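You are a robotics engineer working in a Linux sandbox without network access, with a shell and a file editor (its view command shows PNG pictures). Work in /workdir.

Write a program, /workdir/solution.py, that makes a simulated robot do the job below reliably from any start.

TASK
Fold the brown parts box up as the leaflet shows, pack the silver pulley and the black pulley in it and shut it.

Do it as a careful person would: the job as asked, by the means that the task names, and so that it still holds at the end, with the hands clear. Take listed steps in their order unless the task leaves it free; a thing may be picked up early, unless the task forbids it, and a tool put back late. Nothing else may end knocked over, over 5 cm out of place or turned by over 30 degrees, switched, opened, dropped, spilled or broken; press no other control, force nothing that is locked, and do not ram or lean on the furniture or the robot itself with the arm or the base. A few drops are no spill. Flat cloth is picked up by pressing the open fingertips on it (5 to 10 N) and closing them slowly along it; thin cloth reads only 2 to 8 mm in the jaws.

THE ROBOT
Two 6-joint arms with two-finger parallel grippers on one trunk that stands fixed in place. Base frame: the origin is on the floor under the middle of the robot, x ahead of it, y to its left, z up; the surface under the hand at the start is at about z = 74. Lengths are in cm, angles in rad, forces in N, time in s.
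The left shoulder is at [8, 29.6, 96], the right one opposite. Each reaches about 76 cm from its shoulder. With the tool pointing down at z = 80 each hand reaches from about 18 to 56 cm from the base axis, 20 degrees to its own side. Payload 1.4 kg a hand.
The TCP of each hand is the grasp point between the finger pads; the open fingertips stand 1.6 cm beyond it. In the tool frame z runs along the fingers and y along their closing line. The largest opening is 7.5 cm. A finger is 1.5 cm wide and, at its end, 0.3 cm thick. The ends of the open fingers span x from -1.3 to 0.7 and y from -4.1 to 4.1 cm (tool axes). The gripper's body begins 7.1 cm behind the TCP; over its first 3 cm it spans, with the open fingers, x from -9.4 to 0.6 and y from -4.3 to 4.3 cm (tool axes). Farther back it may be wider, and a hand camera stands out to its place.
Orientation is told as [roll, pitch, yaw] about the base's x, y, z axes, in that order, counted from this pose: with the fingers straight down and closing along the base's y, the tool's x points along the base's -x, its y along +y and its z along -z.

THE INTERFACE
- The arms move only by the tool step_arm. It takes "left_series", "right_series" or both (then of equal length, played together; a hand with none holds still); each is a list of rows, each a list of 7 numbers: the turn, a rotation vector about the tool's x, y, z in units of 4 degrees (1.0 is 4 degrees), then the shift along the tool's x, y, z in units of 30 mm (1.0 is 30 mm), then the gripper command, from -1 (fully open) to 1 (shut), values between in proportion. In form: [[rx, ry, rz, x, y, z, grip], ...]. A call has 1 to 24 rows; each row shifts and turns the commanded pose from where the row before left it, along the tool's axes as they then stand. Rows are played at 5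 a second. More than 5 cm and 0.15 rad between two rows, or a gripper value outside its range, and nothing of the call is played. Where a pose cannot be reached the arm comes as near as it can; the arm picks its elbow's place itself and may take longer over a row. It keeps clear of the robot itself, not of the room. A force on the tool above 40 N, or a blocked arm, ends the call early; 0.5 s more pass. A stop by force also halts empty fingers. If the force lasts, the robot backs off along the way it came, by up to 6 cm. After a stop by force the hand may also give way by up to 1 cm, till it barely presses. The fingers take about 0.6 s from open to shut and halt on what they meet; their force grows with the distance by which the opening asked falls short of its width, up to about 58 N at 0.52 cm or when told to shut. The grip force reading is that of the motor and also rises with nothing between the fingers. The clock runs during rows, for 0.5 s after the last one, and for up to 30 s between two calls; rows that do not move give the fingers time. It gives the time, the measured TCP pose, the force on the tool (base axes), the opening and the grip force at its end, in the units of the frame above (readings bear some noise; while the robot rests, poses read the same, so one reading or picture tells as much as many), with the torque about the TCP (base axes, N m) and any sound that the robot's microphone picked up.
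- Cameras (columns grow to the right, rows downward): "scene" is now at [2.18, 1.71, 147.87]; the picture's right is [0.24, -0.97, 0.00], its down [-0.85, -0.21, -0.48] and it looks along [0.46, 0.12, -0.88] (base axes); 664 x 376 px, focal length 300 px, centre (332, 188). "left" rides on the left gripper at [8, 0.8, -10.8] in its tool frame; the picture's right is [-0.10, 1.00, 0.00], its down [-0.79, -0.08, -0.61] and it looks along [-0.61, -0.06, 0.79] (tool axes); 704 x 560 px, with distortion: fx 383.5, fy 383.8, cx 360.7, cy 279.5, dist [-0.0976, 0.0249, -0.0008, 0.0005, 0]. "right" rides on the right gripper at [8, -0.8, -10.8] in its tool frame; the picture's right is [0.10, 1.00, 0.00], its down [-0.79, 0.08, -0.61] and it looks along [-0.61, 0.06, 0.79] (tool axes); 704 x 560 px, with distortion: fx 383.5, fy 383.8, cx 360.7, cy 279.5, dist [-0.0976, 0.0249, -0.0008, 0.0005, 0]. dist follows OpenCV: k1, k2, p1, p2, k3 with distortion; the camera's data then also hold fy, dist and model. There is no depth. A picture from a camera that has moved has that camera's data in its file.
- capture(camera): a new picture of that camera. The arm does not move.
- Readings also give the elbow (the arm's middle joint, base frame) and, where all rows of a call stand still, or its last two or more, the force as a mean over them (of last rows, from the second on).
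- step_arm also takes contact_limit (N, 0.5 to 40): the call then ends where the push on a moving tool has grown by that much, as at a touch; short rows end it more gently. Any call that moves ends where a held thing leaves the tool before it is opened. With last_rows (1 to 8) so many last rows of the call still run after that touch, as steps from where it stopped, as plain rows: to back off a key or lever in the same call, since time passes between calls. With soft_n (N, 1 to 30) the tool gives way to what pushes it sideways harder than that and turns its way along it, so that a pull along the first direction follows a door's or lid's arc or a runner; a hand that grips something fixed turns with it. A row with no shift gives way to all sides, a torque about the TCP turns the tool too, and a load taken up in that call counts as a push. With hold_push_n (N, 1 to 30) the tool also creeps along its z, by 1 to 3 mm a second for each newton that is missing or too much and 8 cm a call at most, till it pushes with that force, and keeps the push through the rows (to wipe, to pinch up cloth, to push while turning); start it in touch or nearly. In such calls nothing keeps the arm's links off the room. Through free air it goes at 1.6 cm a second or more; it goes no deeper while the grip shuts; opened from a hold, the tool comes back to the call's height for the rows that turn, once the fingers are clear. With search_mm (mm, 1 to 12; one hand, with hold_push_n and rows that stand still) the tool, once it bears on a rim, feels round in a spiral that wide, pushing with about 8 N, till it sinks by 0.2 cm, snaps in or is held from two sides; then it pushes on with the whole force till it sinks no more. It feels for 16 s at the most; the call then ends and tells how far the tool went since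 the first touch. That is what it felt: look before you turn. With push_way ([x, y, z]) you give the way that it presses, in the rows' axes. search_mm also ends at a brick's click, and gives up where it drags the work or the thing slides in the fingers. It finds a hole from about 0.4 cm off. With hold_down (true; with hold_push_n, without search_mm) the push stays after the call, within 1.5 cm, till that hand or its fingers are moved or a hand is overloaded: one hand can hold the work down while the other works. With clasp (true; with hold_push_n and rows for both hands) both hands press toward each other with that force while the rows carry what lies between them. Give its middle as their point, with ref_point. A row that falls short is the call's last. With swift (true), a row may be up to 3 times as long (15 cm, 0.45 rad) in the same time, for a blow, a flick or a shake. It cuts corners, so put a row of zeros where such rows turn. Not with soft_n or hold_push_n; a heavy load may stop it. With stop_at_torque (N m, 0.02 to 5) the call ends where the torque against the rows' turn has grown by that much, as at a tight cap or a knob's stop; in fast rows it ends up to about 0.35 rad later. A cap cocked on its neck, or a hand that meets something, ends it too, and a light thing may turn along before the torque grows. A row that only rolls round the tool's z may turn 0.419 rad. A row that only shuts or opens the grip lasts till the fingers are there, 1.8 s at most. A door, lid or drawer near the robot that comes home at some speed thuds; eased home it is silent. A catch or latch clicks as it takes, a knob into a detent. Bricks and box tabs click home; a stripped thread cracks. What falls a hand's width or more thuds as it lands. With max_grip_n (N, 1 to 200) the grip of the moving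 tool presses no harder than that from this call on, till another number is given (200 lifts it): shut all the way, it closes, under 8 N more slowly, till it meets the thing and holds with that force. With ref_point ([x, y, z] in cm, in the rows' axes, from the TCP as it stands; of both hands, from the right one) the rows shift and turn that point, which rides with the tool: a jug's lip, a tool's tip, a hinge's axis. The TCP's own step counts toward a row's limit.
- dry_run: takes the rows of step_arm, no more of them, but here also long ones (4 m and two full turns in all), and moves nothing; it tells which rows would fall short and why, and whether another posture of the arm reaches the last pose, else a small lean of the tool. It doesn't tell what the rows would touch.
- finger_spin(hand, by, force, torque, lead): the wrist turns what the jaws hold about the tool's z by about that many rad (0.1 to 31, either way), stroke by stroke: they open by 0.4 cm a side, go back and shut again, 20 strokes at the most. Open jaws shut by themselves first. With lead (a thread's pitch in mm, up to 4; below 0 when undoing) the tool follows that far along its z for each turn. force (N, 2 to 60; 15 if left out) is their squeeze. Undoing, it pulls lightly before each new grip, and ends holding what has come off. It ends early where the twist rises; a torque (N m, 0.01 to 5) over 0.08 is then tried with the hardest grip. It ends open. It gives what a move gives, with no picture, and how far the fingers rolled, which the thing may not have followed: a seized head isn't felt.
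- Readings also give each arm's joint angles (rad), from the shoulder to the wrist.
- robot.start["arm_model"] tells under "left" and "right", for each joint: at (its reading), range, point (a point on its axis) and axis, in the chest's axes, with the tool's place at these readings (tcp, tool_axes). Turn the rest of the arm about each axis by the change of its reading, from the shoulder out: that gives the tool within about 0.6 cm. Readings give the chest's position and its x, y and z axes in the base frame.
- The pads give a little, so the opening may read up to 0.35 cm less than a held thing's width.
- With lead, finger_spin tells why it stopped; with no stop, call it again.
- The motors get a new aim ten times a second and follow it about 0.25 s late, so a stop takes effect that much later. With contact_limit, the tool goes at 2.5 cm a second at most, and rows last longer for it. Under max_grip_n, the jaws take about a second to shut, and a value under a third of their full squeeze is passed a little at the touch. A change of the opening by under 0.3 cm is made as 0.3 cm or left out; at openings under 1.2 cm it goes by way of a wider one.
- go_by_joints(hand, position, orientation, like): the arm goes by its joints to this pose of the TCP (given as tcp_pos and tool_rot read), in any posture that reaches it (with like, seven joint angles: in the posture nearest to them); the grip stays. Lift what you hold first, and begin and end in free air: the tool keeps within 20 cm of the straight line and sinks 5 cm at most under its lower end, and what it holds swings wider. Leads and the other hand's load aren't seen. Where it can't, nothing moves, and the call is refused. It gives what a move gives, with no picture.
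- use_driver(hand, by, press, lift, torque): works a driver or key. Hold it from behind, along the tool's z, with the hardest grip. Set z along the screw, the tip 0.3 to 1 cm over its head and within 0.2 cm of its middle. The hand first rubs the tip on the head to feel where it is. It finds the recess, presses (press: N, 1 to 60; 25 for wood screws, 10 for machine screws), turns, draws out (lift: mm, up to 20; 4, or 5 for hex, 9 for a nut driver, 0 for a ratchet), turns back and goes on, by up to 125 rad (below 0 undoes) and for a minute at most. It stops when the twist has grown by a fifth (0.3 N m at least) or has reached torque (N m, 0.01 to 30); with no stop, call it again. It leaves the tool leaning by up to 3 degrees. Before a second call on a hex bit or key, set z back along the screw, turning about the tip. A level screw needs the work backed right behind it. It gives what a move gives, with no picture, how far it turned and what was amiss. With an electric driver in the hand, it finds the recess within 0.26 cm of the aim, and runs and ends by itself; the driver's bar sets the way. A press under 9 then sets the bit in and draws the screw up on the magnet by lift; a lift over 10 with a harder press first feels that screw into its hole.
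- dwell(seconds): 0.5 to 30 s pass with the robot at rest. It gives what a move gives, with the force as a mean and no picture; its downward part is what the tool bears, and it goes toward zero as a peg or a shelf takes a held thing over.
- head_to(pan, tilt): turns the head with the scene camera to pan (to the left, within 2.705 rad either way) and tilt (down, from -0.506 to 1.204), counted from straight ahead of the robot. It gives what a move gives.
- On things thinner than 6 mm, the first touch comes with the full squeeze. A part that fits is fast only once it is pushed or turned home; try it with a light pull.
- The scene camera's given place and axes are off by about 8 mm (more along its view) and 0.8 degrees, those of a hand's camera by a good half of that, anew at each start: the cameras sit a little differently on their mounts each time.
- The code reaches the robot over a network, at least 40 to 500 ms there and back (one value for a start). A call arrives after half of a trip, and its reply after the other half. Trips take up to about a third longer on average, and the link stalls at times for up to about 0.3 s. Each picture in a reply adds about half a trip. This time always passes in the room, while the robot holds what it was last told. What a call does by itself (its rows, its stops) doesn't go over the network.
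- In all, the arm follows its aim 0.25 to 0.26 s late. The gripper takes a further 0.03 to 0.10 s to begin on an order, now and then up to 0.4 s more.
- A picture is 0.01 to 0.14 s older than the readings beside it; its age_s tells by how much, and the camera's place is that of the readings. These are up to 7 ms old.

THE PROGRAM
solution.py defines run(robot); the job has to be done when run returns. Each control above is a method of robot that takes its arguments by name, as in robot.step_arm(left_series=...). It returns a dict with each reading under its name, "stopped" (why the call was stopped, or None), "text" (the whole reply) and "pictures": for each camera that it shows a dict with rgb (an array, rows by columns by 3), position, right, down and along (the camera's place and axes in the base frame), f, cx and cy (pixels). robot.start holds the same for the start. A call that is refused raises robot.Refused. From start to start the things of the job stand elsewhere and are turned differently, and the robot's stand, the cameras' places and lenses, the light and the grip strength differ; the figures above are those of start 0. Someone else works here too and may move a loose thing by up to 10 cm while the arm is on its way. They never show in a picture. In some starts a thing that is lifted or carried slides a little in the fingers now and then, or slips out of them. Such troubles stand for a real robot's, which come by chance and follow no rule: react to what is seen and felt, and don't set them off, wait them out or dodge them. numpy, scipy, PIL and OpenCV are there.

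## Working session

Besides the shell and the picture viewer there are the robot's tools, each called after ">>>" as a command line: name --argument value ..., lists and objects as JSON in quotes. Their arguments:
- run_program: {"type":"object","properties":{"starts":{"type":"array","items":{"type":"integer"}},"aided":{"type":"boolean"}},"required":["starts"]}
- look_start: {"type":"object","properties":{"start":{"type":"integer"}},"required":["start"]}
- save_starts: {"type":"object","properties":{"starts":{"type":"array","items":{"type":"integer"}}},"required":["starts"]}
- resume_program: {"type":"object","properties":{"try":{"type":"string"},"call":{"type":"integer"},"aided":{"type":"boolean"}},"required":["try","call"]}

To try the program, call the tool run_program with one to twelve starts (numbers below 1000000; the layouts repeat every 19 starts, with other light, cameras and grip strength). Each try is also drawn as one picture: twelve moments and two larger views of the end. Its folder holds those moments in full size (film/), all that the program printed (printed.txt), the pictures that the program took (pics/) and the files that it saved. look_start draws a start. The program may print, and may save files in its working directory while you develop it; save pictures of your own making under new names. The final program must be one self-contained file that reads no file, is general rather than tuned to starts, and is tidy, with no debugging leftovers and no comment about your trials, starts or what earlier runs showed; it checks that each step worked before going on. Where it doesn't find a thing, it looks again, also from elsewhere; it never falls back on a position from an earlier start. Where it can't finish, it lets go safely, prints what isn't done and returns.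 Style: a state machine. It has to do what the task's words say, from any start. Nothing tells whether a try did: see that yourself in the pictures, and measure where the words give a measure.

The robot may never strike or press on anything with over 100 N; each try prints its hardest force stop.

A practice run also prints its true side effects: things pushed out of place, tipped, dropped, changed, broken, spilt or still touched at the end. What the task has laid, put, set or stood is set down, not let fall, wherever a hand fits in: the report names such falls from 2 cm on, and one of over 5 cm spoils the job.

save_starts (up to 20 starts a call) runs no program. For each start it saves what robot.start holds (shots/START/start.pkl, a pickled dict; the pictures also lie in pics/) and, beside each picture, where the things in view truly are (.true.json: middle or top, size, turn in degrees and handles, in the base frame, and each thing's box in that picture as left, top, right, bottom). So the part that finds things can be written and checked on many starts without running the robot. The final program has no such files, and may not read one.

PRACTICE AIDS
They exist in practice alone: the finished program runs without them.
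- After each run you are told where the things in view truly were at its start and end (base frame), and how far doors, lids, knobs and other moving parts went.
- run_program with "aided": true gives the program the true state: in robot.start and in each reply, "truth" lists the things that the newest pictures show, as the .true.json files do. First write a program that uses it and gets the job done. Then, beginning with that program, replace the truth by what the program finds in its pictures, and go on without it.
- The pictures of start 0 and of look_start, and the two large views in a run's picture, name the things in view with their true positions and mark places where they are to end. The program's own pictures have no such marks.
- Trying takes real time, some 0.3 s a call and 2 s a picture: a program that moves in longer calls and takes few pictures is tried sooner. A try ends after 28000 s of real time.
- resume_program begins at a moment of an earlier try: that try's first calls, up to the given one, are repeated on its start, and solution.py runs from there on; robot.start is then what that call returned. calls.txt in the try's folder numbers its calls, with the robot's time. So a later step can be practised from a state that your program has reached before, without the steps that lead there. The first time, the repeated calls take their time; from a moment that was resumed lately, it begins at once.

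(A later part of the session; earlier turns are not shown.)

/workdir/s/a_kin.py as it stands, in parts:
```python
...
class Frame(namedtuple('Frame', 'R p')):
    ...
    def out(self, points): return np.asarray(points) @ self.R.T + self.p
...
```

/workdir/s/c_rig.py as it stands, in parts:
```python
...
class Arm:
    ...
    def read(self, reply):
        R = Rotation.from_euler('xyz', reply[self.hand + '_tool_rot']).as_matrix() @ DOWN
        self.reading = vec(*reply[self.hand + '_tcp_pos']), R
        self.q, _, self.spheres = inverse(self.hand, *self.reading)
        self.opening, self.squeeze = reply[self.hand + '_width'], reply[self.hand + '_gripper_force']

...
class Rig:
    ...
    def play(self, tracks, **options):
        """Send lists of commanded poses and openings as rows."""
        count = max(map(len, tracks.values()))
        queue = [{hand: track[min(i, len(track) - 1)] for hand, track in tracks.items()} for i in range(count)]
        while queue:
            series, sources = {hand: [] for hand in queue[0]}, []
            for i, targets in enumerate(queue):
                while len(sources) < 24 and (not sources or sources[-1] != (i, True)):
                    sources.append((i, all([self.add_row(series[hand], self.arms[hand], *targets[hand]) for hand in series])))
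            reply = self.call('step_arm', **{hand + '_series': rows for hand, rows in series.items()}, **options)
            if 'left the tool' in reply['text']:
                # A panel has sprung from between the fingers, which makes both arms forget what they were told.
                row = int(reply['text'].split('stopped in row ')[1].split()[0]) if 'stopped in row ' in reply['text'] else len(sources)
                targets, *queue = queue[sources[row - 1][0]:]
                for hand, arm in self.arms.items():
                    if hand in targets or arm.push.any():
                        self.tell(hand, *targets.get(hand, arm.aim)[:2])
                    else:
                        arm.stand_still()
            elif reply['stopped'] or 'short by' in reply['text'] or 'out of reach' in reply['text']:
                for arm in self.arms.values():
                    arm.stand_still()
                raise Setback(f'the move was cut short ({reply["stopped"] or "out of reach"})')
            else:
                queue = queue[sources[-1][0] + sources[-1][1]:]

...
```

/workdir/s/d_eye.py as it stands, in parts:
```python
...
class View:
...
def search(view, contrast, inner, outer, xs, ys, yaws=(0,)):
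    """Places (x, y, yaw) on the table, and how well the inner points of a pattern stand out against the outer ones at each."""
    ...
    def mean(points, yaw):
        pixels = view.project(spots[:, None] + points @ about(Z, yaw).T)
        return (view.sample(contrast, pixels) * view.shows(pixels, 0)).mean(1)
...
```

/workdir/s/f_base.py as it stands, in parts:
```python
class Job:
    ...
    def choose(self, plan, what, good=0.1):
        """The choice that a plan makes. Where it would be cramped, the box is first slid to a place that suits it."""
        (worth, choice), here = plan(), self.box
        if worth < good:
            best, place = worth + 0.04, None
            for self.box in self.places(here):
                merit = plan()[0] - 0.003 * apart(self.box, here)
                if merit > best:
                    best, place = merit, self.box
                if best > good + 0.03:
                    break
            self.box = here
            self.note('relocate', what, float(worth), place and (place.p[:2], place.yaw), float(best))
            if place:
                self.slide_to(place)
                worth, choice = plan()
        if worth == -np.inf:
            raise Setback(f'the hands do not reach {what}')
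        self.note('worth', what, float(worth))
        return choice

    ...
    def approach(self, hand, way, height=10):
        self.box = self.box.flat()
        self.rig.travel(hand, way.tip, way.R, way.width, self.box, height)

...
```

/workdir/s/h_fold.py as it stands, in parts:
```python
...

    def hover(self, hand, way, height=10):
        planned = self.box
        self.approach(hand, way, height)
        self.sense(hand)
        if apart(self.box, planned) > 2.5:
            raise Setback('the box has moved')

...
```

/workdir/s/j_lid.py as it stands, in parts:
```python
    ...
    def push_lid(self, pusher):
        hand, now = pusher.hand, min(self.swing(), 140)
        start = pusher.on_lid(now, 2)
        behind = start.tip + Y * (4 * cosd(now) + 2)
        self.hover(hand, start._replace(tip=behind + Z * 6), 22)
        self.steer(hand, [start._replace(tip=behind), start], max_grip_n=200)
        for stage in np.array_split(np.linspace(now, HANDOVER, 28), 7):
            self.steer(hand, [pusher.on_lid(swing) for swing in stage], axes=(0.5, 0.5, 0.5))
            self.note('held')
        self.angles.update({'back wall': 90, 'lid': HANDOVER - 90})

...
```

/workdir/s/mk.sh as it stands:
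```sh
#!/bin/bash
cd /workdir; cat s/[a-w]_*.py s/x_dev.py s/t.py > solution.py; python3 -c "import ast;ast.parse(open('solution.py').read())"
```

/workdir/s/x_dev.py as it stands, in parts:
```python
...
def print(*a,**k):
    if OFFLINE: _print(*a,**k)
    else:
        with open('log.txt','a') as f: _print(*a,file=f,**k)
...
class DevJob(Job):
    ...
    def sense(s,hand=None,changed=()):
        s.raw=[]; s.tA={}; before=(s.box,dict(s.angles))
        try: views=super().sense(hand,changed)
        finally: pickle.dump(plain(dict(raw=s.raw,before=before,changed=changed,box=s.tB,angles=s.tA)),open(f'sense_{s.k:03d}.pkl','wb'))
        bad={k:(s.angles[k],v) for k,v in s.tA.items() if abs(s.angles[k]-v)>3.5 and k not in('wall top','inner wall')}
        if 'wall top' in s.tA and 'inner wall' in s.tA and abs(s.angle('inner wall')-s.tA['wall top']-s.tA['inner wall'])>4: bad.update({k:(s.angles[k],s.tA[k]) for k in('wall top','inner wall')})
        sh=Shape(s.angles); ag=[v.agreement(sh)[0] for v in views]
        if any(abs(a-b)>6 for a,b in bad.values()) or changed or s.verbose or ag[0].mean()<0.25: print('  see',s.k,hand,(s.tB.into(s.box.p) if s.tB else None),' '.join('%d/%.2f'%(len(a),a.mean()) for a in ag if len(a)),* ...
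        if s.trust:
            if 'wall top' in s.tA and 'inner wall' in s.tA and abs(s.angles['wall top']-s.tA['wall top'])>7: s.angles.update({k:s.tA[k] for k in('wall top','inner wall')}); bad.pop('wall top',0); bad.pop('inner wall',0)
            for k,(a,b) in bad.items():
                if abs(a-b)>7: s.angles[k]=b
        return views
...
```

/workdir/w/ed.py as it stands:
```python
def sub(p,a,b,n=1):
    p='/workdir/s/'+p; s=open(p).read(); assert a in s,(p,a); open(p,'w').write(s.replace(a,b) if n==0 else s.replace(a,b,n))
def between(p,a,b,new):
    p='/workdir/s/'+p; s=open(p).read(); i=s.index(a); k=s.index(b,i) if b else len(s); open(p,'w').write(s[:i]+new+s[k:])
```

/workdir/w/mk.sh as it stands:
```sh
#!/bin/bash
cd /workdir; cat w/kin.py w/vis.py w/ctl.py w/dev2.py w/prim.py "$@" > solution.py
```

View /workdir/runs/157_start7/film.png

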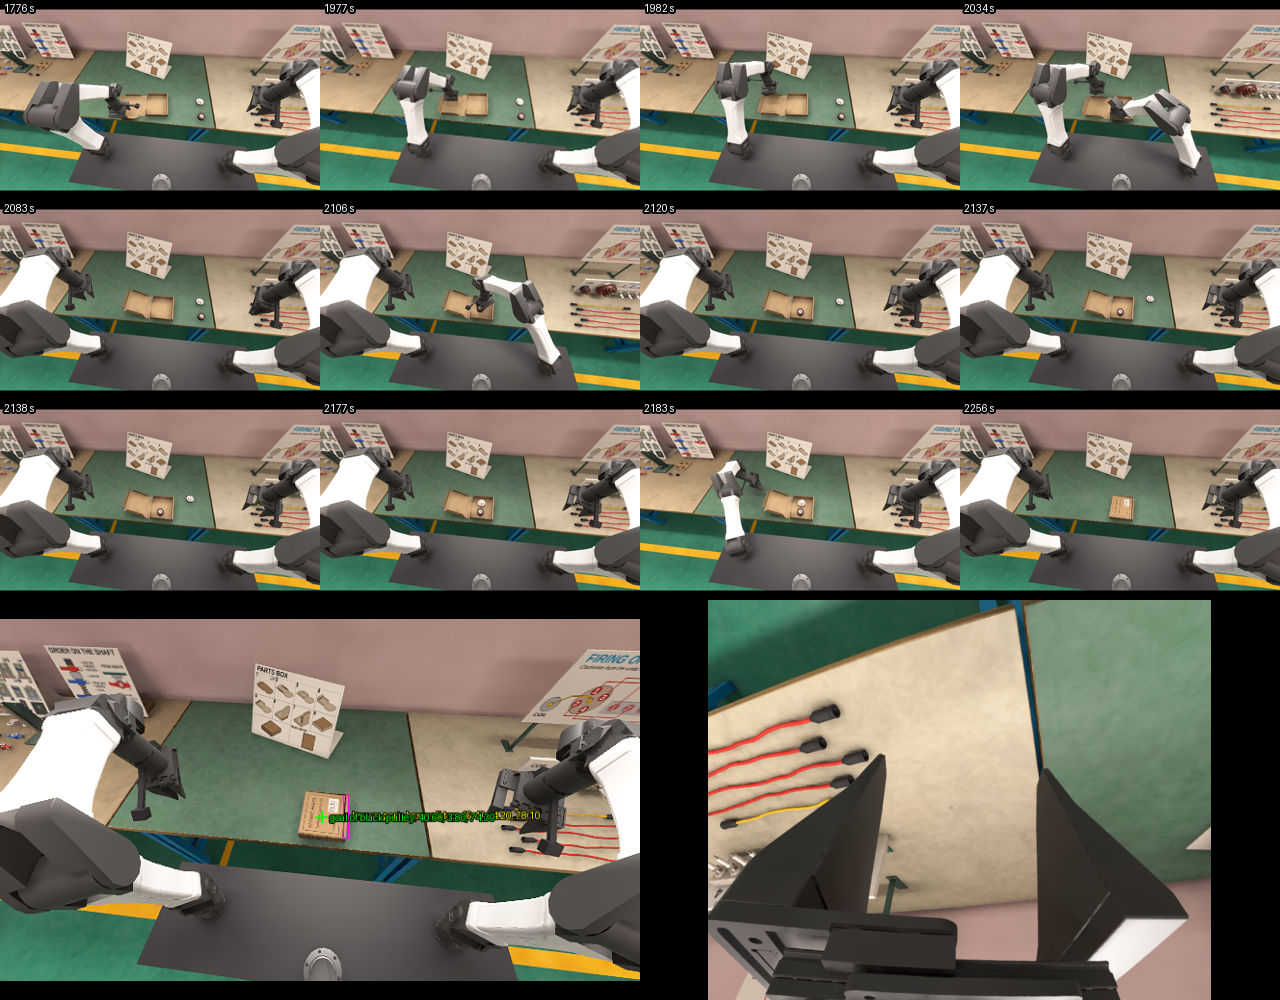

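```bash
cd /workdir; cat > w/e.py <<'EOF'
exec(open('/workdir/w/ed.py').read())
sub('j_lid.py', """        self.hover(hand, start._replace(tip=behind + Z * 6), 22)
""", """        self.hover(hand, start._replace(tip=behind + Z * 6), 22, False)
""")
sub('h_fold.py', """    def hover(self, hand, way, height=10):
        planned = self.box
        self.approach(hand, way, height)
        self.sense(hand)
""", """    def hover(self, hand, way, height=10, close_look=True):
        planned = self.box
        self.approach(hand, way, height)
        self.sense(hand if close_look else None)
""")
sub('x_dev.py', "if any(abs(a-b)>6 for a,b in bad.values()) or changed or s.verbose or ag[0].mean()<0.25: print(", "bad={k:v for k,v in bad.items() if abs(v[0]-v[1])>(5 if k in [c[0] for c in changed] else 12)}\n        if bad or changed or s.verbose or ag[0].mean()<0.25: print(")
EOF
python3 w/e.py; cat > s/t.py <<'EOF'
PATIENCE=3
def run(robot):
    DevJob(robot).run()
EOF
sh s/mk.sh; cat > w/dg.py <<'EOF'
import sys,glob,re
# digest: dg.py run [start] [from call] [to call]
run=sys.argv[1]; st=sys.argv[2] if len(sys.argv)>2 else '*'; lo=int(sys.argv[3]) if len(sys.argv)>3 else 0; hi=int(sys.argv[4]) if len(sys.argv)>4 else 1e9
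for d in sorted(glob.glob(f'/workdir/runs/{run}_start{st}')):
    print('\n==',d.split('/')[-1]); last={}; out=[]; k=0; seen=''
    for l in open(d+'/log.txt'):
        l=l.rstrip(); w=l.split()
        if not w: continue
        m=re.match(r'(?:MARK |\s*see |\s*NOTE |\s*)(\d+) ',l)
        if m: k=int(m.group(1))
        if w[0]=='MARK':
            A=dict(re.findall(r'([A-Z]+)=(-?\d+)',l)); ch=' '.join(f'{a}={v}' for a,v in A.items() if abs(int(v)-int(last.get(a,0)))>2); last.update({a:v for a,v in A.items() if abs(int(v)-int(last.get(a,0)))>2})
            lab=l.split(' t=')[0].split(' ',2)[2]; b=re.search(r'B\((.*)\)',l); b=b.group(1).split(',') if b else None
            bs='(%.0f,%.0f,%.0f)'%(float(b[0]),float(b[1]),float(b[3])) if b else ''
            if lab.startswith('>'): t=f'\n{k} {lab} {ch} {bs}:'
            elif lab in('dragged','setback'): t=f'{k} {lab}{bs} {ch}|'
            else: t=f'{k} {ch or lab}{seen}|'
            seen=''
        elif w[0]=='see':
            b=re.findall(r'BAD (\w+) (-?\d+) true (-?\d+)',l); seen=''.join(f' ~{a}{x}/{y}' for a,x,y in b); continue
        elif len(w)>1 and w[1] in('relocate','home'): t=re.sub(r'\s+',' ',l.replace('array','').replace('np.float64',''))[:130]+'|'
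        elif len(w)>1 and w[1]=='worth': t='w%s'%w[-1] if float(w[-1])<0.05 else ''
        elif w[0]=='NOTE': t='' if 'left the tool' in l else '!'+l.split(None,2)[2][:70]+'|'
        elif not w[0].isdigit(): t='!!'+l[:150]+'|'
        else: continue
        if lo<=k<=hi and t: out.append(t)
    print(' '.join(out))
EOF
```

```text
(no output)
```

>>> run_program --starts '[35,29,22,33]' --aided true

```text
start 35: the program ran to its end; ended at 4256 s after 1540 calls; force stops 2, the hardest at 40 N; side effects: none; picture: runs/158_start35/film.png
truly, at the start (base frame, cm): brown parts box middle [35.3, 11.9, 74.1], turned 6.0 degrees; silver pulley middle [28.3, -24.5, 75.3], turned 57.0 degrees; brown parts box inside top [35.3, 12.1, 74.3], turned 6.0 degrees; black pulley middle [30.3, -12.4, 75.3], turned -161.0 degrees; brown parts box back wall middle [34.3, 22.0, 74.1], turned to -0.0 degrees (shut 90.0, open 0.0); brown parts box right back ear middle [45.3, 23.0, 74.1], turned to 0.0 degrees (shut 90.0, open 0.0); brown parts box right side middle [46.4, 13.0, 74.1], turned to 0.0 degrees (shut 90.0, open 0.0); brown parts box left back ear middle [23.3, 20.8, 74.1], turned to 0.0 degrees (shut 90.0, open 0.0); brown parts box inner wall middle [36.8, -2.7, 74.1], turned to 0.0 degrees (shut 90.0, open 0.0); brown parts box left side middle [24.2, 10.8, 74.1], turned to 0.0 degrees (shut 90.0, open 0.0); brown parts box lid middle [33.3, 31.5, 74.1], turned to 0.0 degrees (shut 90.0, open 0.0); brown parts box front wall middle [36.3, 1.8, 74.1], turned to -0.0 degrees (shut 90.0, open 0.0); brown parts box wall top middle [36.6, -0.5, 74.1], turned to 0.0 degrees (shut 90.0, open 0.0); brown parts box right lid wing middle [43.4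, 32.8, 74.1], turned to 0.0 degrees (shut 90.0, open 0.0); brown parts box right front ear middle [47.4, 2.8, 74.1], turned to 0.0 degrees (shut 90.0, open 0.0); brown parts box left lid wing middle [23.2, 30.7, 74.1], turned to 0.0 degrees (shut 90.0, open 0.0)
truly, at the end (base frame, cm): brown parts box middle [41.5, 9.3, 74.2], turned 4.0 degrees; silver pulley middle [28.3, -24.5, 75.3], turned 57.0 degrees; brown parts box inside top [41.5, 9.5, 74.3], turned 4.0 degrees; black pulley middle [38.3, -25.2, 75.3], turned -160.0 degrees; brown parts box lid flap middle [39.3, 38.1, 74.2], turned to 0.1 degrees (shut 90.0, open 0.0); brown parts box left lid wing middle [29.9, 28.4, 74.2], turned to 0.1 degrees (shut 90.0, open 0.0); brown parts box lid middle [40.0, 29.0, 74.1], turned to -0.0 degrees (shut 90.0, open 0.0); brown parts box right lid wing middle [50.1, 30.0, 74.2], turned to 0.1 degrees (shut 90.0, open 0.0); brown parts box left back ear middle [34.0, 16.5, 76.1], turned to 91.3 degrees (shut 90.0, open 0.0); brown parts box back wall middle [40.8, 19.4, 74.2], turned to -0.0 degrees (shut 90.0, open 0.0); brown parts box right back ear middle [47.8, 17.7, 76.1], turned to 88.9 degrees (shut 90.0, open 0.0); brown parts box left side middle [32.4, 8.6, 76.1], turned to 89.4 degrees (shut 90.0, open 0.0); brown parts box right side middle [50.7, 10.0, 76.1], turned to 89.6 degrees (shut 90.0, open 0.0)
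truly, parts that move: brown parts box back wall turns from 90 (shut) to 0 (open) degrees: -0 at the start, -0.9 to 2.5 on the way, -0 at the end; brown parts box right back ear turns from 90 (shut) to 0 (open) degrees: 0 at the start, -34.5 to 151.2 on the way, 88.9 at the end; brown parts box right side turns from 90 (shut) to 0 (open) degrees: 0 at the start, 0 to 149.6 on the way, 89.6 at the end; brown parts box left back ear turns from 90 (shut) to 0 (open) degrees: 0 at the start, -38.3 to 155 on the way, 91.3 at the end; brown parts box inner wall turns from 90 (shut) to 0 (open) degrees: 0 at the start, 0 to 99.2 on the way, 53.1 at the end; brown parts box left side turns from 90 (shut) to 0 (open) degrees: 0 at the start, 0 to 150.6 on the way, 89.4 at the end; brown parts box lid turns from 90 (shut) to 0 (open) degrees: 0 at the start, -0.3 to 0.2 on the way, -0 at the end; brown parts box front wall turns from 90 (shut) to 0 (open) degrees: -0 at the start, -0.5 to 5.8 on the way, 5.1 at the end

start 29: the program ran to its end; ended at 2167 s after 802 calls; force stops 2, the hardest at 40 N; side effects: none; picture: runs/158_start29/film.png
truly, at the start (base frame, cm): brown parts box middle [34.3, 7.8, 74.1], turned -15.0 degrees; silver pulley middle [45.6, -18.8, 75.3], turned -70.0 degrees; brown parts box inside top [34.4, 8.0, 74.3], turned -15.0 degrees; black pulley middle [54.8, -14.5, 75.3], turned 177.0 degrees; brown parts box left side middle [23.6, 10.7, 74.1], turned to 0.0 degrees (shut 90.0, open 0.0); brown parts box inner wall middle [30.5, -6.3, 74.1], turned to 0.0 degrees (shut 90.0, open 0.0); brown parts box left front ear middle [21.0, 0.8, 74.1], turned to 0.0 degrees (shut 90.0, open 0.0); brown parts box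 wall top middle [31.1, -4.2, 74.1], turned to 0.0 degrees (shut 90.0, open 0.0); brown parts box right front ear middle [42.4, -4.9, 74.1], turned to 0.0 degrees (shut 90.0, open 0.0); brown parts box left back ear middle [26.2, 20.4, 74.1], turned to 0.0 degrees (shut 90.0, open 0.0); brown parts box front wall middle [31.7, -2.0, 74.1], turned to -0.0 degrees (shut 90.0, open 0.0); brown parts box back wall middle [36.9, 17.6, 74.1], turned to -0.0 degrees (shut 90.0, open 0.0); brown parts box right side middle [45.1, 4.9, 74.1], turned to 0.0 degrees (shut 90.0, open 0.0); brown parts box left lid wing middle [29.7, 29.8, 74.1], turned to 0.0 degrees (shut 90.0, open 0.0); brown parts box lid middle [39.4, 26.9, 74.1], turned to 0.0 degrees (shut 90.0, open 0.0); brown parts box right back ear middle [47.6, 14.7, 74.1], turned to 0.0 degrees (shut 90.0, open 0.0)
truly, at the end (base frame, cm): brown parts box middle [33.4, 5.7, 74.2], turned -5.0 degrees; silver pulley middle [29.4, -28.1, 75.3], turned -69.0 degrees; brown parts box inside top [33.4, 5.9, 74.3], turned -5.0 degrees; black pulley middle [41.1, -28.0, 75.3], turned 177.0 degrees; brown parts box lid flap middle [36.0, 34.5, 74.2], turned to 0.0 degrees (shut 90.0, open 0.0); brown parts box left lid wing middle [25.0, 26.5, 74.2], turned to 0.0 degrees (shut 90.0, open 0.0); brown parts box lid middle [35.2, 25.4, 74.2], turned to -0.0 degrees (shut 90.0, open 0.0); brown parts box right lid wing middle [45.3, 24.7, 74.2], turned to 0.3 degrees (shut 90.0, open 0.0); brown parts box left back ear middle [23.3, 16.7, 74.2], turned to 0.2 degrees (shut 90.0, open 0.0); brown parts box back wall middle [34.3, 15.8, 74.2], turned to -0.0 degrees (shut 90.0, open 0.0); brown parts box right back ear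 middle [43.9, 14.9, 76.0], turned to 0.3 degrees (shut 90.0, open 0.0); brown parts box inner wall middle [32.1, -8.9, 74.2], turned to -0.0 degrees (shut 90.0, open 0.0); brown parts box wall top middle [32.3, -6.6, 74.2], turned to -0.1 degrees (shut 90.0, open 0.0)
truly, parts that move: brown parts box left side turns from 90 (shut) to 0 (open) degrees: 0 at the start, 0 to 0.2 on the way, 0.2 at the end; brown parts box inner wall turns from 90 (shut) to 0 (open) degrees: 0 at the start, 0 to 0 on the way, -0 at the end; brown parts box left front ear turns from 90 (shut) to 0 (open) degrees: 0 at the start, 0 to 0.2 on the way, 0.1 at the end; brown parts box wall top turns from 90 (shut) to 0 (open) degrees: 0 at the start, -0.1 to 0 on the way, -0.1 at the end; brown parts box right front ear turns from 90 (shut) to 0 (open) degrees: 0 at the start, 0 to 0.2 on the way, 0.1 at the end; brown parts box left back ear turns from 90 (shut) to 0 (open) degrees: 0 at the start, 0 to 0.2 on the way, 0.2 at the end; brown parts box front wall turns from 90 (shut) to 0 (open) degrees: -0 at the start, -0 to 0.3 on the way, 0.2 at the end; brown parts box back wall turns from 90 (shut) to 0 (open) degrees: -0 at the start, -0 to 0.2 on the way, -0 at the end

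start 22: the program ran to its end; ended at 2418 s after 850 calls; force stops 0; side effects: none; picture: runs/158_start22/film.png
truly, at the start (base frame, cm): brown parts box middle [46.7, 22.5, 74.1], turned -20.0 degrees; silver pulley middle [47.9, -7.9, 75.3], turned 35.0 degrees; brown parts box inside top [46.8, 22.7, 74.3], turned -20.0 degrees; black pulley middle [49.1, 1.6, 75.3], turned -77.0 degrees; brown parts box left side middle [36.3, 26.4, 74.1], turned to 0.0 degrees (shut 90.0, open 0.0); brown parts box left front ear middle [32.8, 16.8, 74.1], turned to 0.0 degrees (shut 90.0, open 0.0); brown parts box left back ear middle [39.8, 35.8, 74.1], turned to 0.0 degrees (shut 90.0, open 0.0); brown parts box front wall middle [43.2, 13.0, 74.1], turned to -0.0 degrees (shut 90.0, open 0.0); brown parts box wall top middle [42.4, 10.9, 74.1], turned to 0.0 degrees (shut 90.0, open 0.0); brown parts box inner wall middle [41.7, 8.8, 74.1], turned to 0.0 degrees (shut 90.0, open 0.0); brown parts box back wall middle [50.2, 32.0, 74.1], turned to -0.0 degrees (shut 90.0, open 0.0); brown parts box left lid wing middle [44.1, 44.8, 74.1], turned to 0.0 degrees (shut 90.0, open 0.0); brown parts box right side middle [57.2, 18.7, 74.1], turned to 0.0 degrees (shut 90.0, open 0.0); brown parts box right front ear middle [53.6, 9.1, 74.1], turned to 0.0 degrees (shut 90.0, open 0.0); brown parts box lid middle [53.6, 41.0, 74.1], turned to 0.0 degrees (shut 90.0, open 0.0); brown parts box right back ear middle [60.6, 28.1, 74.1], turned to 0.0 degrees (shut 90.0, open 0.0)
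truly, at the end (base frame, cm): brown parts box middle [39.1, 8.7, 74.2], turned -3.0 degrees; silver pulley middle [29.2, -25.7, 75.3], turned 36.0 degrees; brown parts box inside top [39.2, 8.9, 74.3], turned -3.0 degrees; black pulley middle [40.7, -25.2, 75.3], turned -106.0 degrees; brown parts box left lid wing middle [30.1, 29.2, 74.2], turned to 0.0 degrees (shut 90.0, open 0.0); brown parts box lid flap middle [40.8, 37.5, 74.2], turned to 0.0 degrees (shut 90.0, open 0.0); brown parts box lid middle [40.3, 28.4, 74.2], turned to -0.0 degrees (shut 90.0, open 0.0); brown parts box left back ear middle [30.4, 19.3, 76.1], turned to -1.4 degrees (shut 90.0, open 0.0); brown parts box back wall middle [39.7, 18.8, 74.2], turned to 0.0 degrees (shut 90.0, open 0.0); brown parts box right lid wing middle [50.4, 28.0, 74.2], turned to 0.0 degrees (shut 90.0, open 0.0); brown parts box right back ear middle [49.6, 18.0, 76.1], turned to -20.0 degrees (shut 90.0, open 0.0); brown parts box left side middle [29.8, 9.2, 76.1], turned to 84.7 degrees (shut 90.0, open 0.0)
truly, parts that move: brown parts box left side turns from 90 (shut) to 0 (open) degrees: 0 at the start, 0 to 141.8 on the way, 84.7 at the end; brown parts box left front ear turns from 90 (shut) to 0 (open) degrees: 0 at the start, -12.3 to 0.2 on the way, -1.4 at the end; brown parts box left back ear turns from 90 (shut) to 0 (open) degrees: 0 at the start, -12.6 to 0.1 on the way, -1.4 at the end; brown parts box front wall turns from 90 (shut) to 0 (open) degrees: -0 at the start, -0 to 0.4 on the way, 0 at the end; brown parts box wall top turns from 90 (shut) to 0 (open) degrees: 0 at the start, 0 to 0 on the way, -0 at the end; brown parts box inner wall turns from 90 (shut) to 0 (open) degrees: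 0 at the start, 0 to 0 on the way, -0 at the end; brown parts box back wall turns from 90 (shut) to 0 (open) degrees: -0 at the start, -0 to 0.2 on the way, 0 at the end; brown parts box left lid wing turns from 90 (shut) to 0 (open) degrees: 0 at the start, 0 to 0.1 on the way, 0 at the end

start 33: the program ran to its end; ended at 3006 s after 1218 calls; force stops 0; side effects: none; picture: runs/158_start33/film.png
truly, at the start (base frame, cm): brown parts box middle [40.2, 14.4, 74.1], turned 39.0 degrees; silver pulley middle [57.5, -13.4, 75.3], turned 140.0 degrees; brown parts box inside top [40.1, 14.5, 74.3], turned 39.0 degrees; black pulley middle [45.1, -6.3, 75.3], turned -148.0 degrees; brown parts box back wall middle [33.7, 22.2, 74.1], turned to -0.0 degrees (shut 90.0, open 0.0); brown parts box left back ear middle [25.2, 15.1, 74.1], turned to 0.0 degrees (shut 90.0, open 0.0); brown parts box lid middle [27.6, 29.6, 74.1], turned to -0.0 degrees (shut 90.0, open 0.0); brown parts box left side middle [31.6, 7.3, 74.1], turned to 0.0 degrees (shut 90.0, open 0.0); brown parts box right back ear middle [42.3, 29.2, 74.1], turned to 0.0 degrees (shut 90.0, open 0.0); brown parts box right side middle [48.7, 21.5, 74.1], turned to 0.0 degrees (shut 90.0, open 0.0); brown parts box left lid wing middle [19.6, 23.4, 74.1], turned to 0.0 degrees (shut 90.0, open 0.0); brown parts box right lid wing middle [35.3, 36.3, 74.1], turned to 0.0 degrees (shut 90.0, open 0.0); brown parts box front wall middle [46.6, 6.6, 74.1], turned to -0.0 degrees (shut 90.0, open 0.0); brown parts box wall top middle [48.1, 4.8, 74.1], turned to -0.0 degrees (shut 90.0, open 0.0); brown parts box left front ear middle [38.1, -0.6, 74.1], turned to 0.0 degrees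 (shut 90.0, open 0.0); brown parts box lid flap middle [21.8, 36.7, 74.1], turned to 0.0 degrees (shut 90.0, open 0.0)
truly, at the end (base frame, cm): brown parts box middle [41.6, 3.1, 74.1], turned 1.0 degrees; silver pulley middle [38.0, 4.3, 75.6], turned 170.0 degrees; brown parts box inside top [41.6, 3.3, 74.3], turned 1.0 degrees; black pulley middle [45.2, -26.9, 75.3], turned -148.0 degrees; brown parts box lid flap middle [41.1, 28.0, 85.2], turned to 56.3 degrees (shut 90.0, open 0.0); brown parts box left lid wing middle [32.8, 20.6, 81.3], turned to 98.6 degrees (shut 90.0, open 0.0); brown parts box lid middle [41.2, 21.3, 79.9], turned to -0.4 degrees (shut 90.0, open 0.0); brown parts box right lid wing middle [49.7, 21.0, 81.3], turned to 97.5 degrees (shut 90.0, open 0.0); brown parts box left back ear middle [34.5, 10.9, 76.1], turned to 85.9 degrees (shut 90.0, open 0.0); brown parts box back wall middle [41.4, 12.9, 75.1], turned to 30.0 degrees (shut 90.0, open 0.0); brown parts box right back ear middle [48.4, 11.0, 76.1], turned to 92.0 degrees (shut 90.0, open 0.0)
truly, parts that move: brown parts box back wall turns from 90 (shut) to 0 (open) degrees: -0 at the start, -0.9 to 68.5 on the way, 30 at the end; brown parts box left back ear turns from 90 (shut) to 0 (open) degrees: 0 at the start, -28.1 to 144.3 on the way, 85.9 at the end; brown parts box lid turns from 90 (shut) to 0 (open) degrees: -0 at the start, -1.8 to 2.9 on the way, -0.4 at the end; brown parts box left side turns from 90 (shut) to 0 (open) degrees: 0 at the start, 0 to 147.9 on the way, 88.5 at the end; brown parts box right back ear turns from 90 (shut) to 0 (open) degrees: 0 at the start, -76.9 to 155.4 on the way, 92 at the end; brown parts box right side turns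 from 90 (shut) to 0 (open) degrees: 0 at the start, 0 to 161.7 on the way, 90 at the end; brown parts box left lid wing turns from 90 (shut) to 0 (open) degrees: 0 at the start, 0 to 164.5 on the way, 98.6 at the end; brown parts box right lid wing turns from 90 (shut) to 0 (open) degrees: 0 at the start, 0 to 162.5 on the way, 97.5 at the end
```

```bash
cd /workdir; python3 w/dg.py 158
```

```text
== 158_start22

6 > learn the hands  (47,22,-20): 
51 > clear the pulleys away  (47,22,-20): 
93 > centre the blank  (47,22,-20): 93 home [40. 8. 74.] 0.0 [70.75 14.5 74. ] 7.0| 102 dragged(39,10,-15) | 117 dragged(39,9,-6) | 130 dragged(39,8,-3) | 
176 > raise the sides  (39,8,-3): 187 right side| 199 RS=17| 218 RS=27| 235 RS=40| 248 RS=71 ~RS79/71| 262 RS=90 RFE=-20 RBE=-20 ~RFE-15/-20| 273 left side| 284 left side| 295 LS=3| 307 LS=17| 327 LS=20| 346 LS=29| 364 LS=39| 381 LS=73| 395 left side| 409 LS=76| !!raise the sides: the left side does not stay up| 409 setback(39,9,-1) | 426 left side| 440 left side| 454 LS=80| 468 left side| 482 left side| 496 left side| 510 left side| 524 left side| 538 left side| 552 left side ~LS100/80| !!raise the sides: the left side does not stay up| 552 setback(43,9,-1) | 569 left side| 583 left side| 597 left side| 611 left side| 626 left side| 640 left side| 654 left side| 668 left side| 682 left side| 696 left side| !!raise the sides: the left side does not stay up| 696 setback(44,9,-1) | 713 LS=84| 727 left side| 741 left side| 755 left side| 769 left side| 783 left side| 797 left side| 811 left side| 825 left side| 825 relocate the left side 0.1 (([40., 8.]), 0.0) 0.15| 834 dragged(39,9,-3) | 848 left side| !!raise the sides: the left side does not stay up| 848 setback(39,9,-3) | !!not done: raise the sides, fold the ears, bend the hem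, close the front, fold the flap and wings, raise the back wall, pack the pulleys, shut the lid|

== 158_start29

6 > learn the hands  (34,8,-15): 
51 > clear the pulleys away  (34,8,-15): 
92 > centre the blank  (34,8,-15): 92 home [40. 8. 74.] 0.0 [66. 15. 74.] -13.0| 105 dragged(36,6,-8) | 118 dragged(36,6,-8) | 
159 > raise the sides  (36,6,-8): 170 right side| 181 right side| 192 right side| 203 RS=3| 214 right side| 225 right side| !stopped in row 18 (left hand): the force on the tool passed its limit | !!raise the sides: the move was cut short (stopped in row 18 (left hand): the force on the tool passed its limit at 40 N (the readings are from after th| 233 setback(36,7,-6) | 258 right side| 269 right side| 280 right side| 292 RS=17| 311 right side| 330 RS=21| 349 right side| 368 right side| 387 right side| 407 RS=24| !!raise the sides: the right side does not stay up| 407 setback(33,7,-8) | 430 right side| 450 right side| 469 right side| 489 right side| 508 right side| 527 right side| 547 right side| 567 right side| !stopped in row 6 (left hand): the force on the tool passed its limit a| !!raise the sides: the move was cut short (stopped in row 6 (left hand): the force on the tool passed its limit at 40 N (the readings are from after the| 580 setback(29,8,-11) | 598 RS=20 ~RFE-10/0 ~LS47/0| 598 relocate the right side -0.09 (([40., 8.]), 0.0) 0.17| 613 dragged(36,6,-4) | 626 dragged(37,6,-3) | 639 dragged(37,6,-2) | 659 RS=26 ~LS49/0| 678 right side ~LS36/0| 695 right side| 713 RS=30| 730 RS=33| 747 RS=38| 765 RS=76| 779 right side ~RS26/76 ~RFE-7/0| 800 right side ~RS27/76| !!raise the sides: the right side does not stay up| 800 setback(33,6,-5) | !!not done: raise the sides, fold the ears, bend the hem, close the front, fold the flap and wings, raise the back wall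, pack the pulleys, shut the lid|

== 158_start33

6 > learn the hands  (40,14,39): 
44 > clear the pulleys away  (40,14,39): 
84 > centre the blank  (40,14,39): 84 home [40. 8. 74.] 0.0 [68.5 19. 74. ] 5.0| 99 dragged(41,10,15) | 112 dragged(41,8,7) | 127 dragged(41,8,4) | 142 dragged(41,8,4) | 
188 > raise the sides  (41,8,4): 199 right side| 211 RS=16| 230 RS=22| 248 RS=34| 264 RS=66| 278 RS=97 RFE=-43 RBE=-43 ~RBE0/-43| 290 LS=17 ~RBE0/-43| 310 left side ~RBE0/-43| 330 LS=26 ~RBE0/-43| 349 LS=39 ~RBE0/-43| 367 LS=58 ~RBE0/-43| 381 LS=69 ~RBE0/-43| 395 LS=81 ~RBE0/-43| 409 left side ~RBE0/-43| 423 left side ~RBE0/-43| 437 left side ~RBE0/-43| !!raise the sides: the left side does not stay up| 437 setback(41,8,5) | 454 LS=84 ~RBE0/-43| 468 left side ~RBE0/-43| 482 left side ~RBE0/-43| 496 LFE=-5 LBE=-5 ~LBE2/-5 ~RBE0/-43| 510 LFE=-10 LBE=-10 ~LBE-2/-10 ~RBE0/-43| 524 LS=88 LFE=-14 LBE=-14 ~LBE-1/-14 ~RBE0/-43| 
524 > fold the ears  (41,9,5): 524 relocate the right front ear -0.04 (([38., 8.]), 0.0) 0.1| 540 dragged(40,8,2) | w-0.01 563 RS=88 RFE=92 ~LBE-1/-14| 590 RS=92 RBE=93 ~LBE-1/-14| 613 LS=85 LBE=86| 613 relocate the left front ear 0.0 (([44., 8.]), 0.0) 0.08| 623 dragged(44,7,3) | 650 LS=89 LFE=88| 
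650 > bend the hem  (44,7,3): !stopped in row 18 (left hand): the arm was blocked (hand on something | !!bend the hem: the move was cut short (stopped in row 18 (left hand): the arm was blocked (hand on something outside); the commanded pose is now the me| 659 setback(44,7,3) | !stopped in row 18 (left hand): the arm was blocked (hand on something | !!bend the hem: the move was cut short (stopped in row 18 (left hand): the arm was blocked (hand on something outside); the commanded pose is now the me| 673 setback(44,6,3) IW=3| !stopped in row 18 (left hand): the arm was blocked (hand on something | !!bend the hem: the move was cut short (stopped in row 18 (left hand): the arm was blocked (hand on something outside); the commanded pose is now the me| 687 setback(44,6,3) IW=12| 705 IW=25| 723 IW=34| 740 IW=41| 
760 > close the front WT=42 (44,7,4): 771 LS=86 FW=9 WT=50 ~FW23/9 ~WT25/50 ~IW58/41| 790 FW=23 ~FW31/23 ~WT27/50 ~IW60/41| 807 FW=87 BW=4| 821 LS=89 FW=90 WT=70 IW=110| !heard: click, click| 
827 > fold the flap and wings WT=78 IW=100 (44,8,4): 839 FL=4| 851 FL=19| 870 FL=29| 888 FL=43| 906 FL=56| 917 LW=3| 929 LW=20| 947 LW=30| 963 LW=42| 976 LW=92| 1001 LW=99| 1012 RW=3| 1023 right wing| 1035 RW=20| 1054 RW=34| 1070 RW=63| 1083 RW=97| 
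1096 > raise the back wall  (44,7,7): 1110 dragged(41,3,2) | 
1132 > pack the pulleys BW=30 (42,3,1): !!pack the pulleys: the hand does not reach a place for the pulley| 1165 setback(42,3,1) | !!pack the pulleys: the hand does not reach a place for the pulley| 1181 setback(42,3,1) | !!pack the pulleys: the hand does not reach a place for the pulley| 1197 setback(42,3,1) | !!pack the pulleys: the hand does not reach a place for the pulley| 1213 setback(42,3,1) | !!not done: pack the pulleys, shut the lid|

== 158_start35

6 > learn the hands  (35,12,6): 
52 > clear the pulleys away  (35,12,6): 
72 > centre the blank  (35,12,6): 72 home [37.5 8. 74. ] 0.0 [52. 4.5 74. ] 0.0| 85 dragged(36,9,2) | 
130 > raise the sides  (36,9,2): 142 RS=16| 161 RS=27| 178 RS=37| 193 RS=70| 207 RS=89 RFE=-17 RBE=-18| 207 relocate the left side -inf (([38.5, 8. ]), 8.0) 0.21| 223 dragged(37,8,5) | 236 dragged(37,8,5) | !right hand out of reach, approached as far as the arm can: row 9 (row | !!raise the sides: the move was cut short (out of reach)| 242 setback(37,8,5) | !stopped in row 6 (right hand): the arm was blocked (hand on something | 260 LS=14| 279 LS=19| 299 left side| 317 LS=26| 335 LS=32| 352 LS=36 RFE=-12| 370 LS=42 RFE=-2| !stopped in row 8 (left hand): the force on the tool passed its limit a| !!raise the sides: the move was cut short (stopped in row 8 (left hand): the force on the tool passed its limit at 40 N (the readings are from after the| 376 setback(41,11,8) LS=47 RFE=4| 380 relocate the right side -inf (([37.5, 8. ]), 0.0) 0.16| 394 dragged(37,8,4) LS=42| 407 dragged(37,9,4) | 428 RFE=-3 ~RS27/89| 428 relocate the right side -inf (([37.5, 8. ]), 0.0) 0.16| 442 dragged(37,8,2) | 463 right side ~RS26/89| 463 relocate the right side -inf (([37.5, 8. ]), 0.0) 0.16| 472 dragged(36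,9,1) | 493 right side ~RS26/89| 493 relocate the right side 0.06 (([37.5, 8. ]), 0.0) 0.17| 514 right side ~RS26/89| 514 relocate the right side -inf (([37.5, 8. ]), 0.0) 0.16| 523 dragged(36,9,0) | 544 right side ~RS27/89| 544 relocate the right side 0.07 (([37.5, 8. ]), 0.0) 0.17| 565 right side ~RS27/89| 565 relocate the right side -inf (([37.5, 8. ]), 0.0) 0.16| 574 dragged(35,9,-1) | 582 dragged(36,9,-1) | 603 right side ~RS26/89| 624 right side ~RS26/89| 624 relocate the right side -inf (([37.5, 8. ]), 0.0) 0.16| 633 dragged(35,10,-2) | 641 dragged(36,8,-1) | 662 right side ~RS28/89| 662 relocate the right side -inf (([37.5, 8. ]), 0.0) 0.16| 671 dragged(35,9,0) | 679 dragged(36,9,0) | 700 right side ~RS27/89| !!raise the sides: the right side does not stay up| 700 setback(38,9,0) | 721 LS=71| 735 LS=90 LFE=-19 LBE=-19 ~LFE-14/-19| 
735 > fold the ears  (38,9,0): 735 relocate the right front ear -0.34 (([36., 8.]), -8.0) 0.12| 751 dragged(36,9,-4) | 764 dragged(36,9,-4) | w0.0 786 RS=83 RFE=90| 786 relocate the right back ear -0.1 (([36.5, 8. ]), 8.0) 0.09| 801 dragged(35,8,3) | 814 dragged(35,8,4) | 840 RS=90 RBE=90| 840 relocate the left back ear -inf (([41., 14.]), 0.0) -0.13| 855 dragged(39,13,1) | 863 dragged(40,14,1) | w-0.1 885 LS=84 LBE=93| 885 relocate the left front ear -0.14 (([38., 2.]), 16.0) 0.05| 901 dragged(38,3,13) | 914 dragged(37,3,16) | 940 LS=90 LFE=91 ~LFE97/91| 
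940 > bend the hem  (38,3,16): 953 IW=16| 971 IW=24| 989 IW=37| 1007 IW=58| 
1027 > close the front WT=36 (37,3,15): !stopped in row 1 (left hand): the force on the tool passed its limit a| !!close the front: the move was cut short (stopped in row 1 (left hand): the force on the tool passed its limit at 40 N (the readings are from after the| 1035 setback(37,4,15) WT=40| 1052 WT=47 IW=46 ~IW26/46| 1064 FW=6 WT=42 IW=52 ~WT60/42 ~IW25/52| 1075 WT=45 ~WT61/45 ~IW25/50| 1096 front wall ~WT60/44 ~IW23/54| 1107 WT=49 IW=58 ~IW23/58| 1128 WT=44 IW=54 ~FW11/5 ~WT58/44 ~IW21/54| 1149 front wall ~WT59/45 ~IW22/54| 1170 front wall ~FW10/5 ~WT59/45 ~IW22/55| 1191 front wall ~FW11/5 ~WT59/45 ~IW21/54| 1212 front wall ~FW11/5 ~WT59/45 ~IW20/54| !!close the front: the front wall does not stay up| 1212 setback(39,8,12) | 1236 front wall ~FW10/5 ~WT28/45| 1257 front wall ~WT27/45| 1268 IW=50| 1279 front wall ~WT23/45 ~IW67/50| 1290 front wall ~WT21/44 ~IW69/52| 1301 front wall ~WT19/44 ~IW71/52| 1312 front wall ~WT18/44 ~IW73/52| 1323 front wall| 1334 front wall| 1345 front wall| !!close the front: the front wall does not stay up| 1345 setback(40,10,11) | 1359 front wall| 1370 front wall ~FW11/5| 1391 IW=53| 1412 front wall ~FW10/5| 1433 front wall ~FW10/5| 1454 front wall ~FW10/5| 1475 front wall ~FW10/5 ~WT32/44| 1496 front wall| 1517 front wall ~FW10/5 ~WT31/44| 1538 front wall ~WT31/44| !!close the front: the front wall does not stay up| 1538 setback(42,9,4) | !!not done: close the front, fold the flap and wings, raise the back wall, pack the pulleys, shut the lid|
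```

```bash
cd /workdir; for s in 29 22 33 35; do grep -E "calibrated|true box" runs/158_start$s/log.txt | tail -4 | cut -c1-170; done; awk '/> raise the sides/{f=1} f' runs/158_start29/log.txt | grep -v MARK | head -44 | cut -c1-120; sed -n 1,106p s/c_rig.py
```

```text
139 calibrated left 3.74 [ 0.26  0.03 -0.18 -1.38  0.52 -0.11] [0.51 2.37 0.16] 13 [0.   0.   0.01] 
139   true box [0.93 2.25 0.  ] -0.26 
159 calibrated right 4.71 [-0.63  0.4   0.44  1.72 -0.48 -5.57] [1.98 2.33 0.2 ] 15 [0.16 0.08 0.7 ] 
159   true box [0.93 2.25 0.  ] -0.26 
154 calibrated left 3.45 [-1.    0.43 -0.62  0.23 -1.56 -2.35] [ 0.6  -0.22  0.11] 12 [0.14 0.   0.62] 
154   true box [ 1.05 -0.18  0.  ] 0.11 
176 calibrated right 3.93 [ 0.64  0.39 -0.22  0.48  1.36 -1.06] [ 1.26 -0.43  0.18] 13 [0.01 0.   0.02] 
176   true box [ 1.05 -0.18  0.  ] 0.11 
166 calibrated left 5.07 [-0.32  0.53 -0.36  0.88  0.78  2.08] [-0.46  0.35  0.16] 10 [0.   0.01 0.01] 
166   true box [-0.5   0.34  0.  ] 0.35 
188 calibrated right 4.14 [ 0.42  0.5  -0.3  -3.12  0.46 -0.47] [-1.75 -0.22  0.52] 15 [0.01 0.02 0.03] 
188   true box [-0.5   0.34  0.  ] 0.35 
108 calibrated left 4.59 [ 0.25 -0.09  1.52  4.32 -0.26  2.83] [ 3.43 -0.01  0.12] 13 [0.05 0.09 0.28] 
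108   true box [ 0.82 -0.59  0.  ] -0.47 
130 calibrated right 3.95 [0.08 0.41 0.94 1.2  1.93 0.35] [ 1.53 -0.6   0.46] 11 [0.   0.   0.01] 
130   true box [ 0.82 -0.59  0.  ] -0.47 
159 worth the right side 0.22 
159 pinch right side left [9.15 4.   0.3 ] 0.0 
167 held right side 0.0  B(36.6,6.2,74.1,-8.0,0)
  see 170 left [ 0.76  2.32 -0.12] 231/0.92 347/0.64 RS=0
170 worth the right side 0.22 
170 pinch right side left [9.15 4.   0.3 ] 0.0 
178 held right side 0.0  B(36.5,6.3,74.1,-8.0,0)
  see 181 left [ 0.77  2.26 -0.13] 231/0.93 352/0.70 RS=-0
181 worth the right side 0.22 
181 pinch right side left [9.15 4.   0.3 ] 0.0 
189 held right side 0.0  B(35.8,6.5,74.1,-7.0,0)
  see 192 left [ 0.68  2.17 -0.09] 227/0.93 353/0.65 RS=2
192 worth the right side 0.22 
192 pinch right side left [9.15 4.   0.3 ] 0.0 
200 held right side 0.0 RS=3 B(36.0,6.5,74.1,-7.0,0)
  see 203 left [ 0.84  2.31 -0.12] 231/0.92 347/0.64 RS=4
203 worth the right side 0.22 
203 pinch right side left [9.15 4.   0.3 ] 0.0 
211 held right side 0.0 RS=3 B(36.1,6.5,74.1,-7.0,0)
  see 214 left [ 0.74  2.25 -0.11] 234/0.92 351/0.63 RS=5
214 worth the right side 0.22 
214 pinch right side left [9.15 4.   0.3 ] 0.0 
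222 held right side 0.0  B(36.2,6.6,74.2,-7.0,0)
  see 225 left [ 0.81  2.33 -0.1 ] 231/0.94 353/0.69 RS=3
225 worth the right side 0.22 
225 pinch right side left [9.15 4.   0.3 ] 0.0 
   NOTE 233 stopped in row 18 (left hand): the force on the tool passed its limit at 40 N (the readings are from after t
raise the sides: the move was cut short (stopped in row 18 (left hand): the force on the tool passed its limit at 40 N (
  see 237 None [0.74 2.19 0.  ] 441/0.79 LS=12 RS=13 BAD LS 12 true 0
237 worth the right side 0.22 
237 pinch right side left [9.15 4.   0.3 ] 0.0 
249 holding 12.64 0.9 0.57 
254 held right side 3.91 0.0 RS=2 B(36.3,6.8,74.1,-6.0,0)
  see 258 left [ 0.76  2.24 -0.15] 237/0.95 349/0.65 RS=3
258 worth the right side 0.22 
258 pinch right side left [9.15 4.   0.3 ] 0.0 
266 held right side 0.0  B(36.7,6.7,74.2,-6.0,0)
  see 269 left [ 0.82  2.18 -0.14] 228/0.95 353/0.68 RS=1
269 worth the right side 0.22 
269 pinch right side left [9.15 4.   0.3 ] 0.0 
277 held right side 0.0  B(36.3,6.7,74.1,-5.0,0)
  see 280 left [ 0.85  2.2  -0.1 ] 228/0.94 355/0.69 RS=2
280 worth the right side 0.22 
280 pinch right side left [9.15 4.   0.3 ] 0.0 
# ---------------------------------------------------------------- moving the arms

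OPEN = 7.5
MOST_GIVE = 0.18        # a joint is never asked to stand farther than this beyond its place, in rad
# tip: the middle between the fingertips; push: their force in N; at: where that acts, from the tip
Way = namedtuple('Way', 'tip R width push rows at', defaults=(None, NONE, 1, NONE))


class Setback(Exception):
    """A step did not go as planned."""


class Arm:
    """One arm: what it was told, what it reads and how its readings differ from the truth."""

    def __init__(self, hand, reply):
        self.hand = hand
        along, right = unit([-8, -0.8 * SIGN[hand], 10.43]), unit([-0.1 * SIGN[hand], 1, 0])
        self.mount = Frame(np.stack([right, np.cross(along, right), along], 1), vec(8, 0.8 * SIGN[hand], -10.8))
        self.eye, self.apexes = self.mount, []
        self.offset, self.shift = np.zeros(6), np.zeros(3)
        self.read(reply)
        self.width = self.opening
        self.stand_still()

    def read(self, reply):
        R = Rotation.from_euler('xyz', reply[self.hand + '_tool_rot']).as_matrix() @ DOWN
        self.reading = vec(*reply[self.hand + '_tcp_pos']), R
        self.q, _, self.spheres = inverse(self.hand, *self.reading)
        self.opening, self.squeeze = reply[self.hand + '_width'], reply[self.hand + '_gripper_force']

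    def stand_still(self):
        self.aim, self.goal, self.push, self.trim, self.in_step = self.reading, self.actual(), NONE, NONE, False

    def actual(self, q=None):
        """Fingertips and tool axes at these joint readings."""
        tcp, R, _ = forward(self.hand, (self.q if q is None else q) + self.offset)
        return tcp + R @ TIP + self.shift, R

    def posture(self, tip, R):
        """Joint readings, margin and spheres of the arm with its fingertips there."""
        q, margin, spheres = inverse(self.hand, tip - self.shift - R @ TIP, R)
        q = q - self.offset
        return q, np.minimum(margin, np.minimum(q - LOWEST, HIGHEST - q).min(-1)), spheres

    def command(self, tip, R, push, at):
        """The pose to ask for, so that the soft joints exert the push."""
        q = self.posture(tip + self.trim, R)[0]
        give = forward(self.hand, q)[2].T @ np.r_[push, np.cross(at, push)] / 100 / STIFFNESS
        return forward(self.hand, np.clip(q + give / max(1, np.abs(give).max() / MOST_GIVE), LOWEST + 0.02, HIGHEST - 0.02))[:2]

    def camera(self):
        tip, R = self.actual()
        return Frame(R @ self.eye.R, tip + R @ (self.eye.p - TIP))

    def forget(self, everything):
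        if everything:
            self.offset, self.shift, self.eye = np.zeros(6), NONE, self.mount
            self.stand_still()

    def find_fingertips(self, view):
        """Note where the middle between the open fingertips lies in the camera's own frame."""
        half, camera = self.opening / 2 + 0.1, view.camera
        seen = [finger_apex(view.rgb, view.project(camera.out(self.mount.into(APEX + Y * side * half)))) for side in (-1, 1)]
        if all(pixel is not None for pixel in seen):
            rays = view.rays(seen) @ camera.R
            depths = np.linalg.lstsq(self.mount.R @ rays.T * [-1, 1], 2 * half * Y, rcond=None)[0]
            self.apexes.append(depths @ rays / 2)

    def calibrate(self, sightings):
        """Fit the errors of the joints and of the camera's mount to (joint readings, true frame of the camera)."""
        apex = np.median(self.apexes or [self.mount.into(APEX)], 0)

        def misfit(v):
            parts = [v / vec(0.05, 0.015, 0.015, 0.04, 0.04, 0.03, 3, 3, 3, 0.008, 0.008, 0.008)]
            for q, camera in sightings:
                tcp, R, _ = forward(self.hand, q + v[:6])
                parts += [(camera.out(apex) - tcp - R @ APEX - v[6:9]) / 0.08, rotvec(camera.R @ (R @ turn(v[9:]) @ self.mount.R).T) / 0.003]
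            return np.concatenate(parts)
        fit, goal = least_squares(misfit, np.zeros(12), loss='soft_l1', f_scale=2), self.posture(*self.goal)[0]
        self.offset, self.shift, R = fit.x[:6], fit.x[6:9], turn(fit.x[9:]) @ self.mount.R
        self.eye, self.goal = Frame(R, APEX - R @ apex), self.actual(goal)
        return np.median(np.linalg.norm(fit.fun[12:].reshape(-1, 6), axis=1))


class Rig:
    """Both arms, moved by fingertip poses."""

    def __init__(self, robot):
        self.robot = robot
        self.arms = {hand: Arm(hand, robot.start) for hand in SIGN}
        self.bench, self.clicks = None, 0

    def call(self, name, **arguments):
        try:
            reply = getattr(self.robot, name)(**arguments)
        except self.robot.Refused as refusal:
            raise Setback(f'{name} was refused: {refusal}')
        self.clicks += reply['text'].count('click')
        for arm in self.arms.values():
            if arm.hand + '_tcp_pos' in reply:
                arm.read(reply)
        return reply

    def wait(self, seconds): self.call('dwell', seconds=seconds)
```

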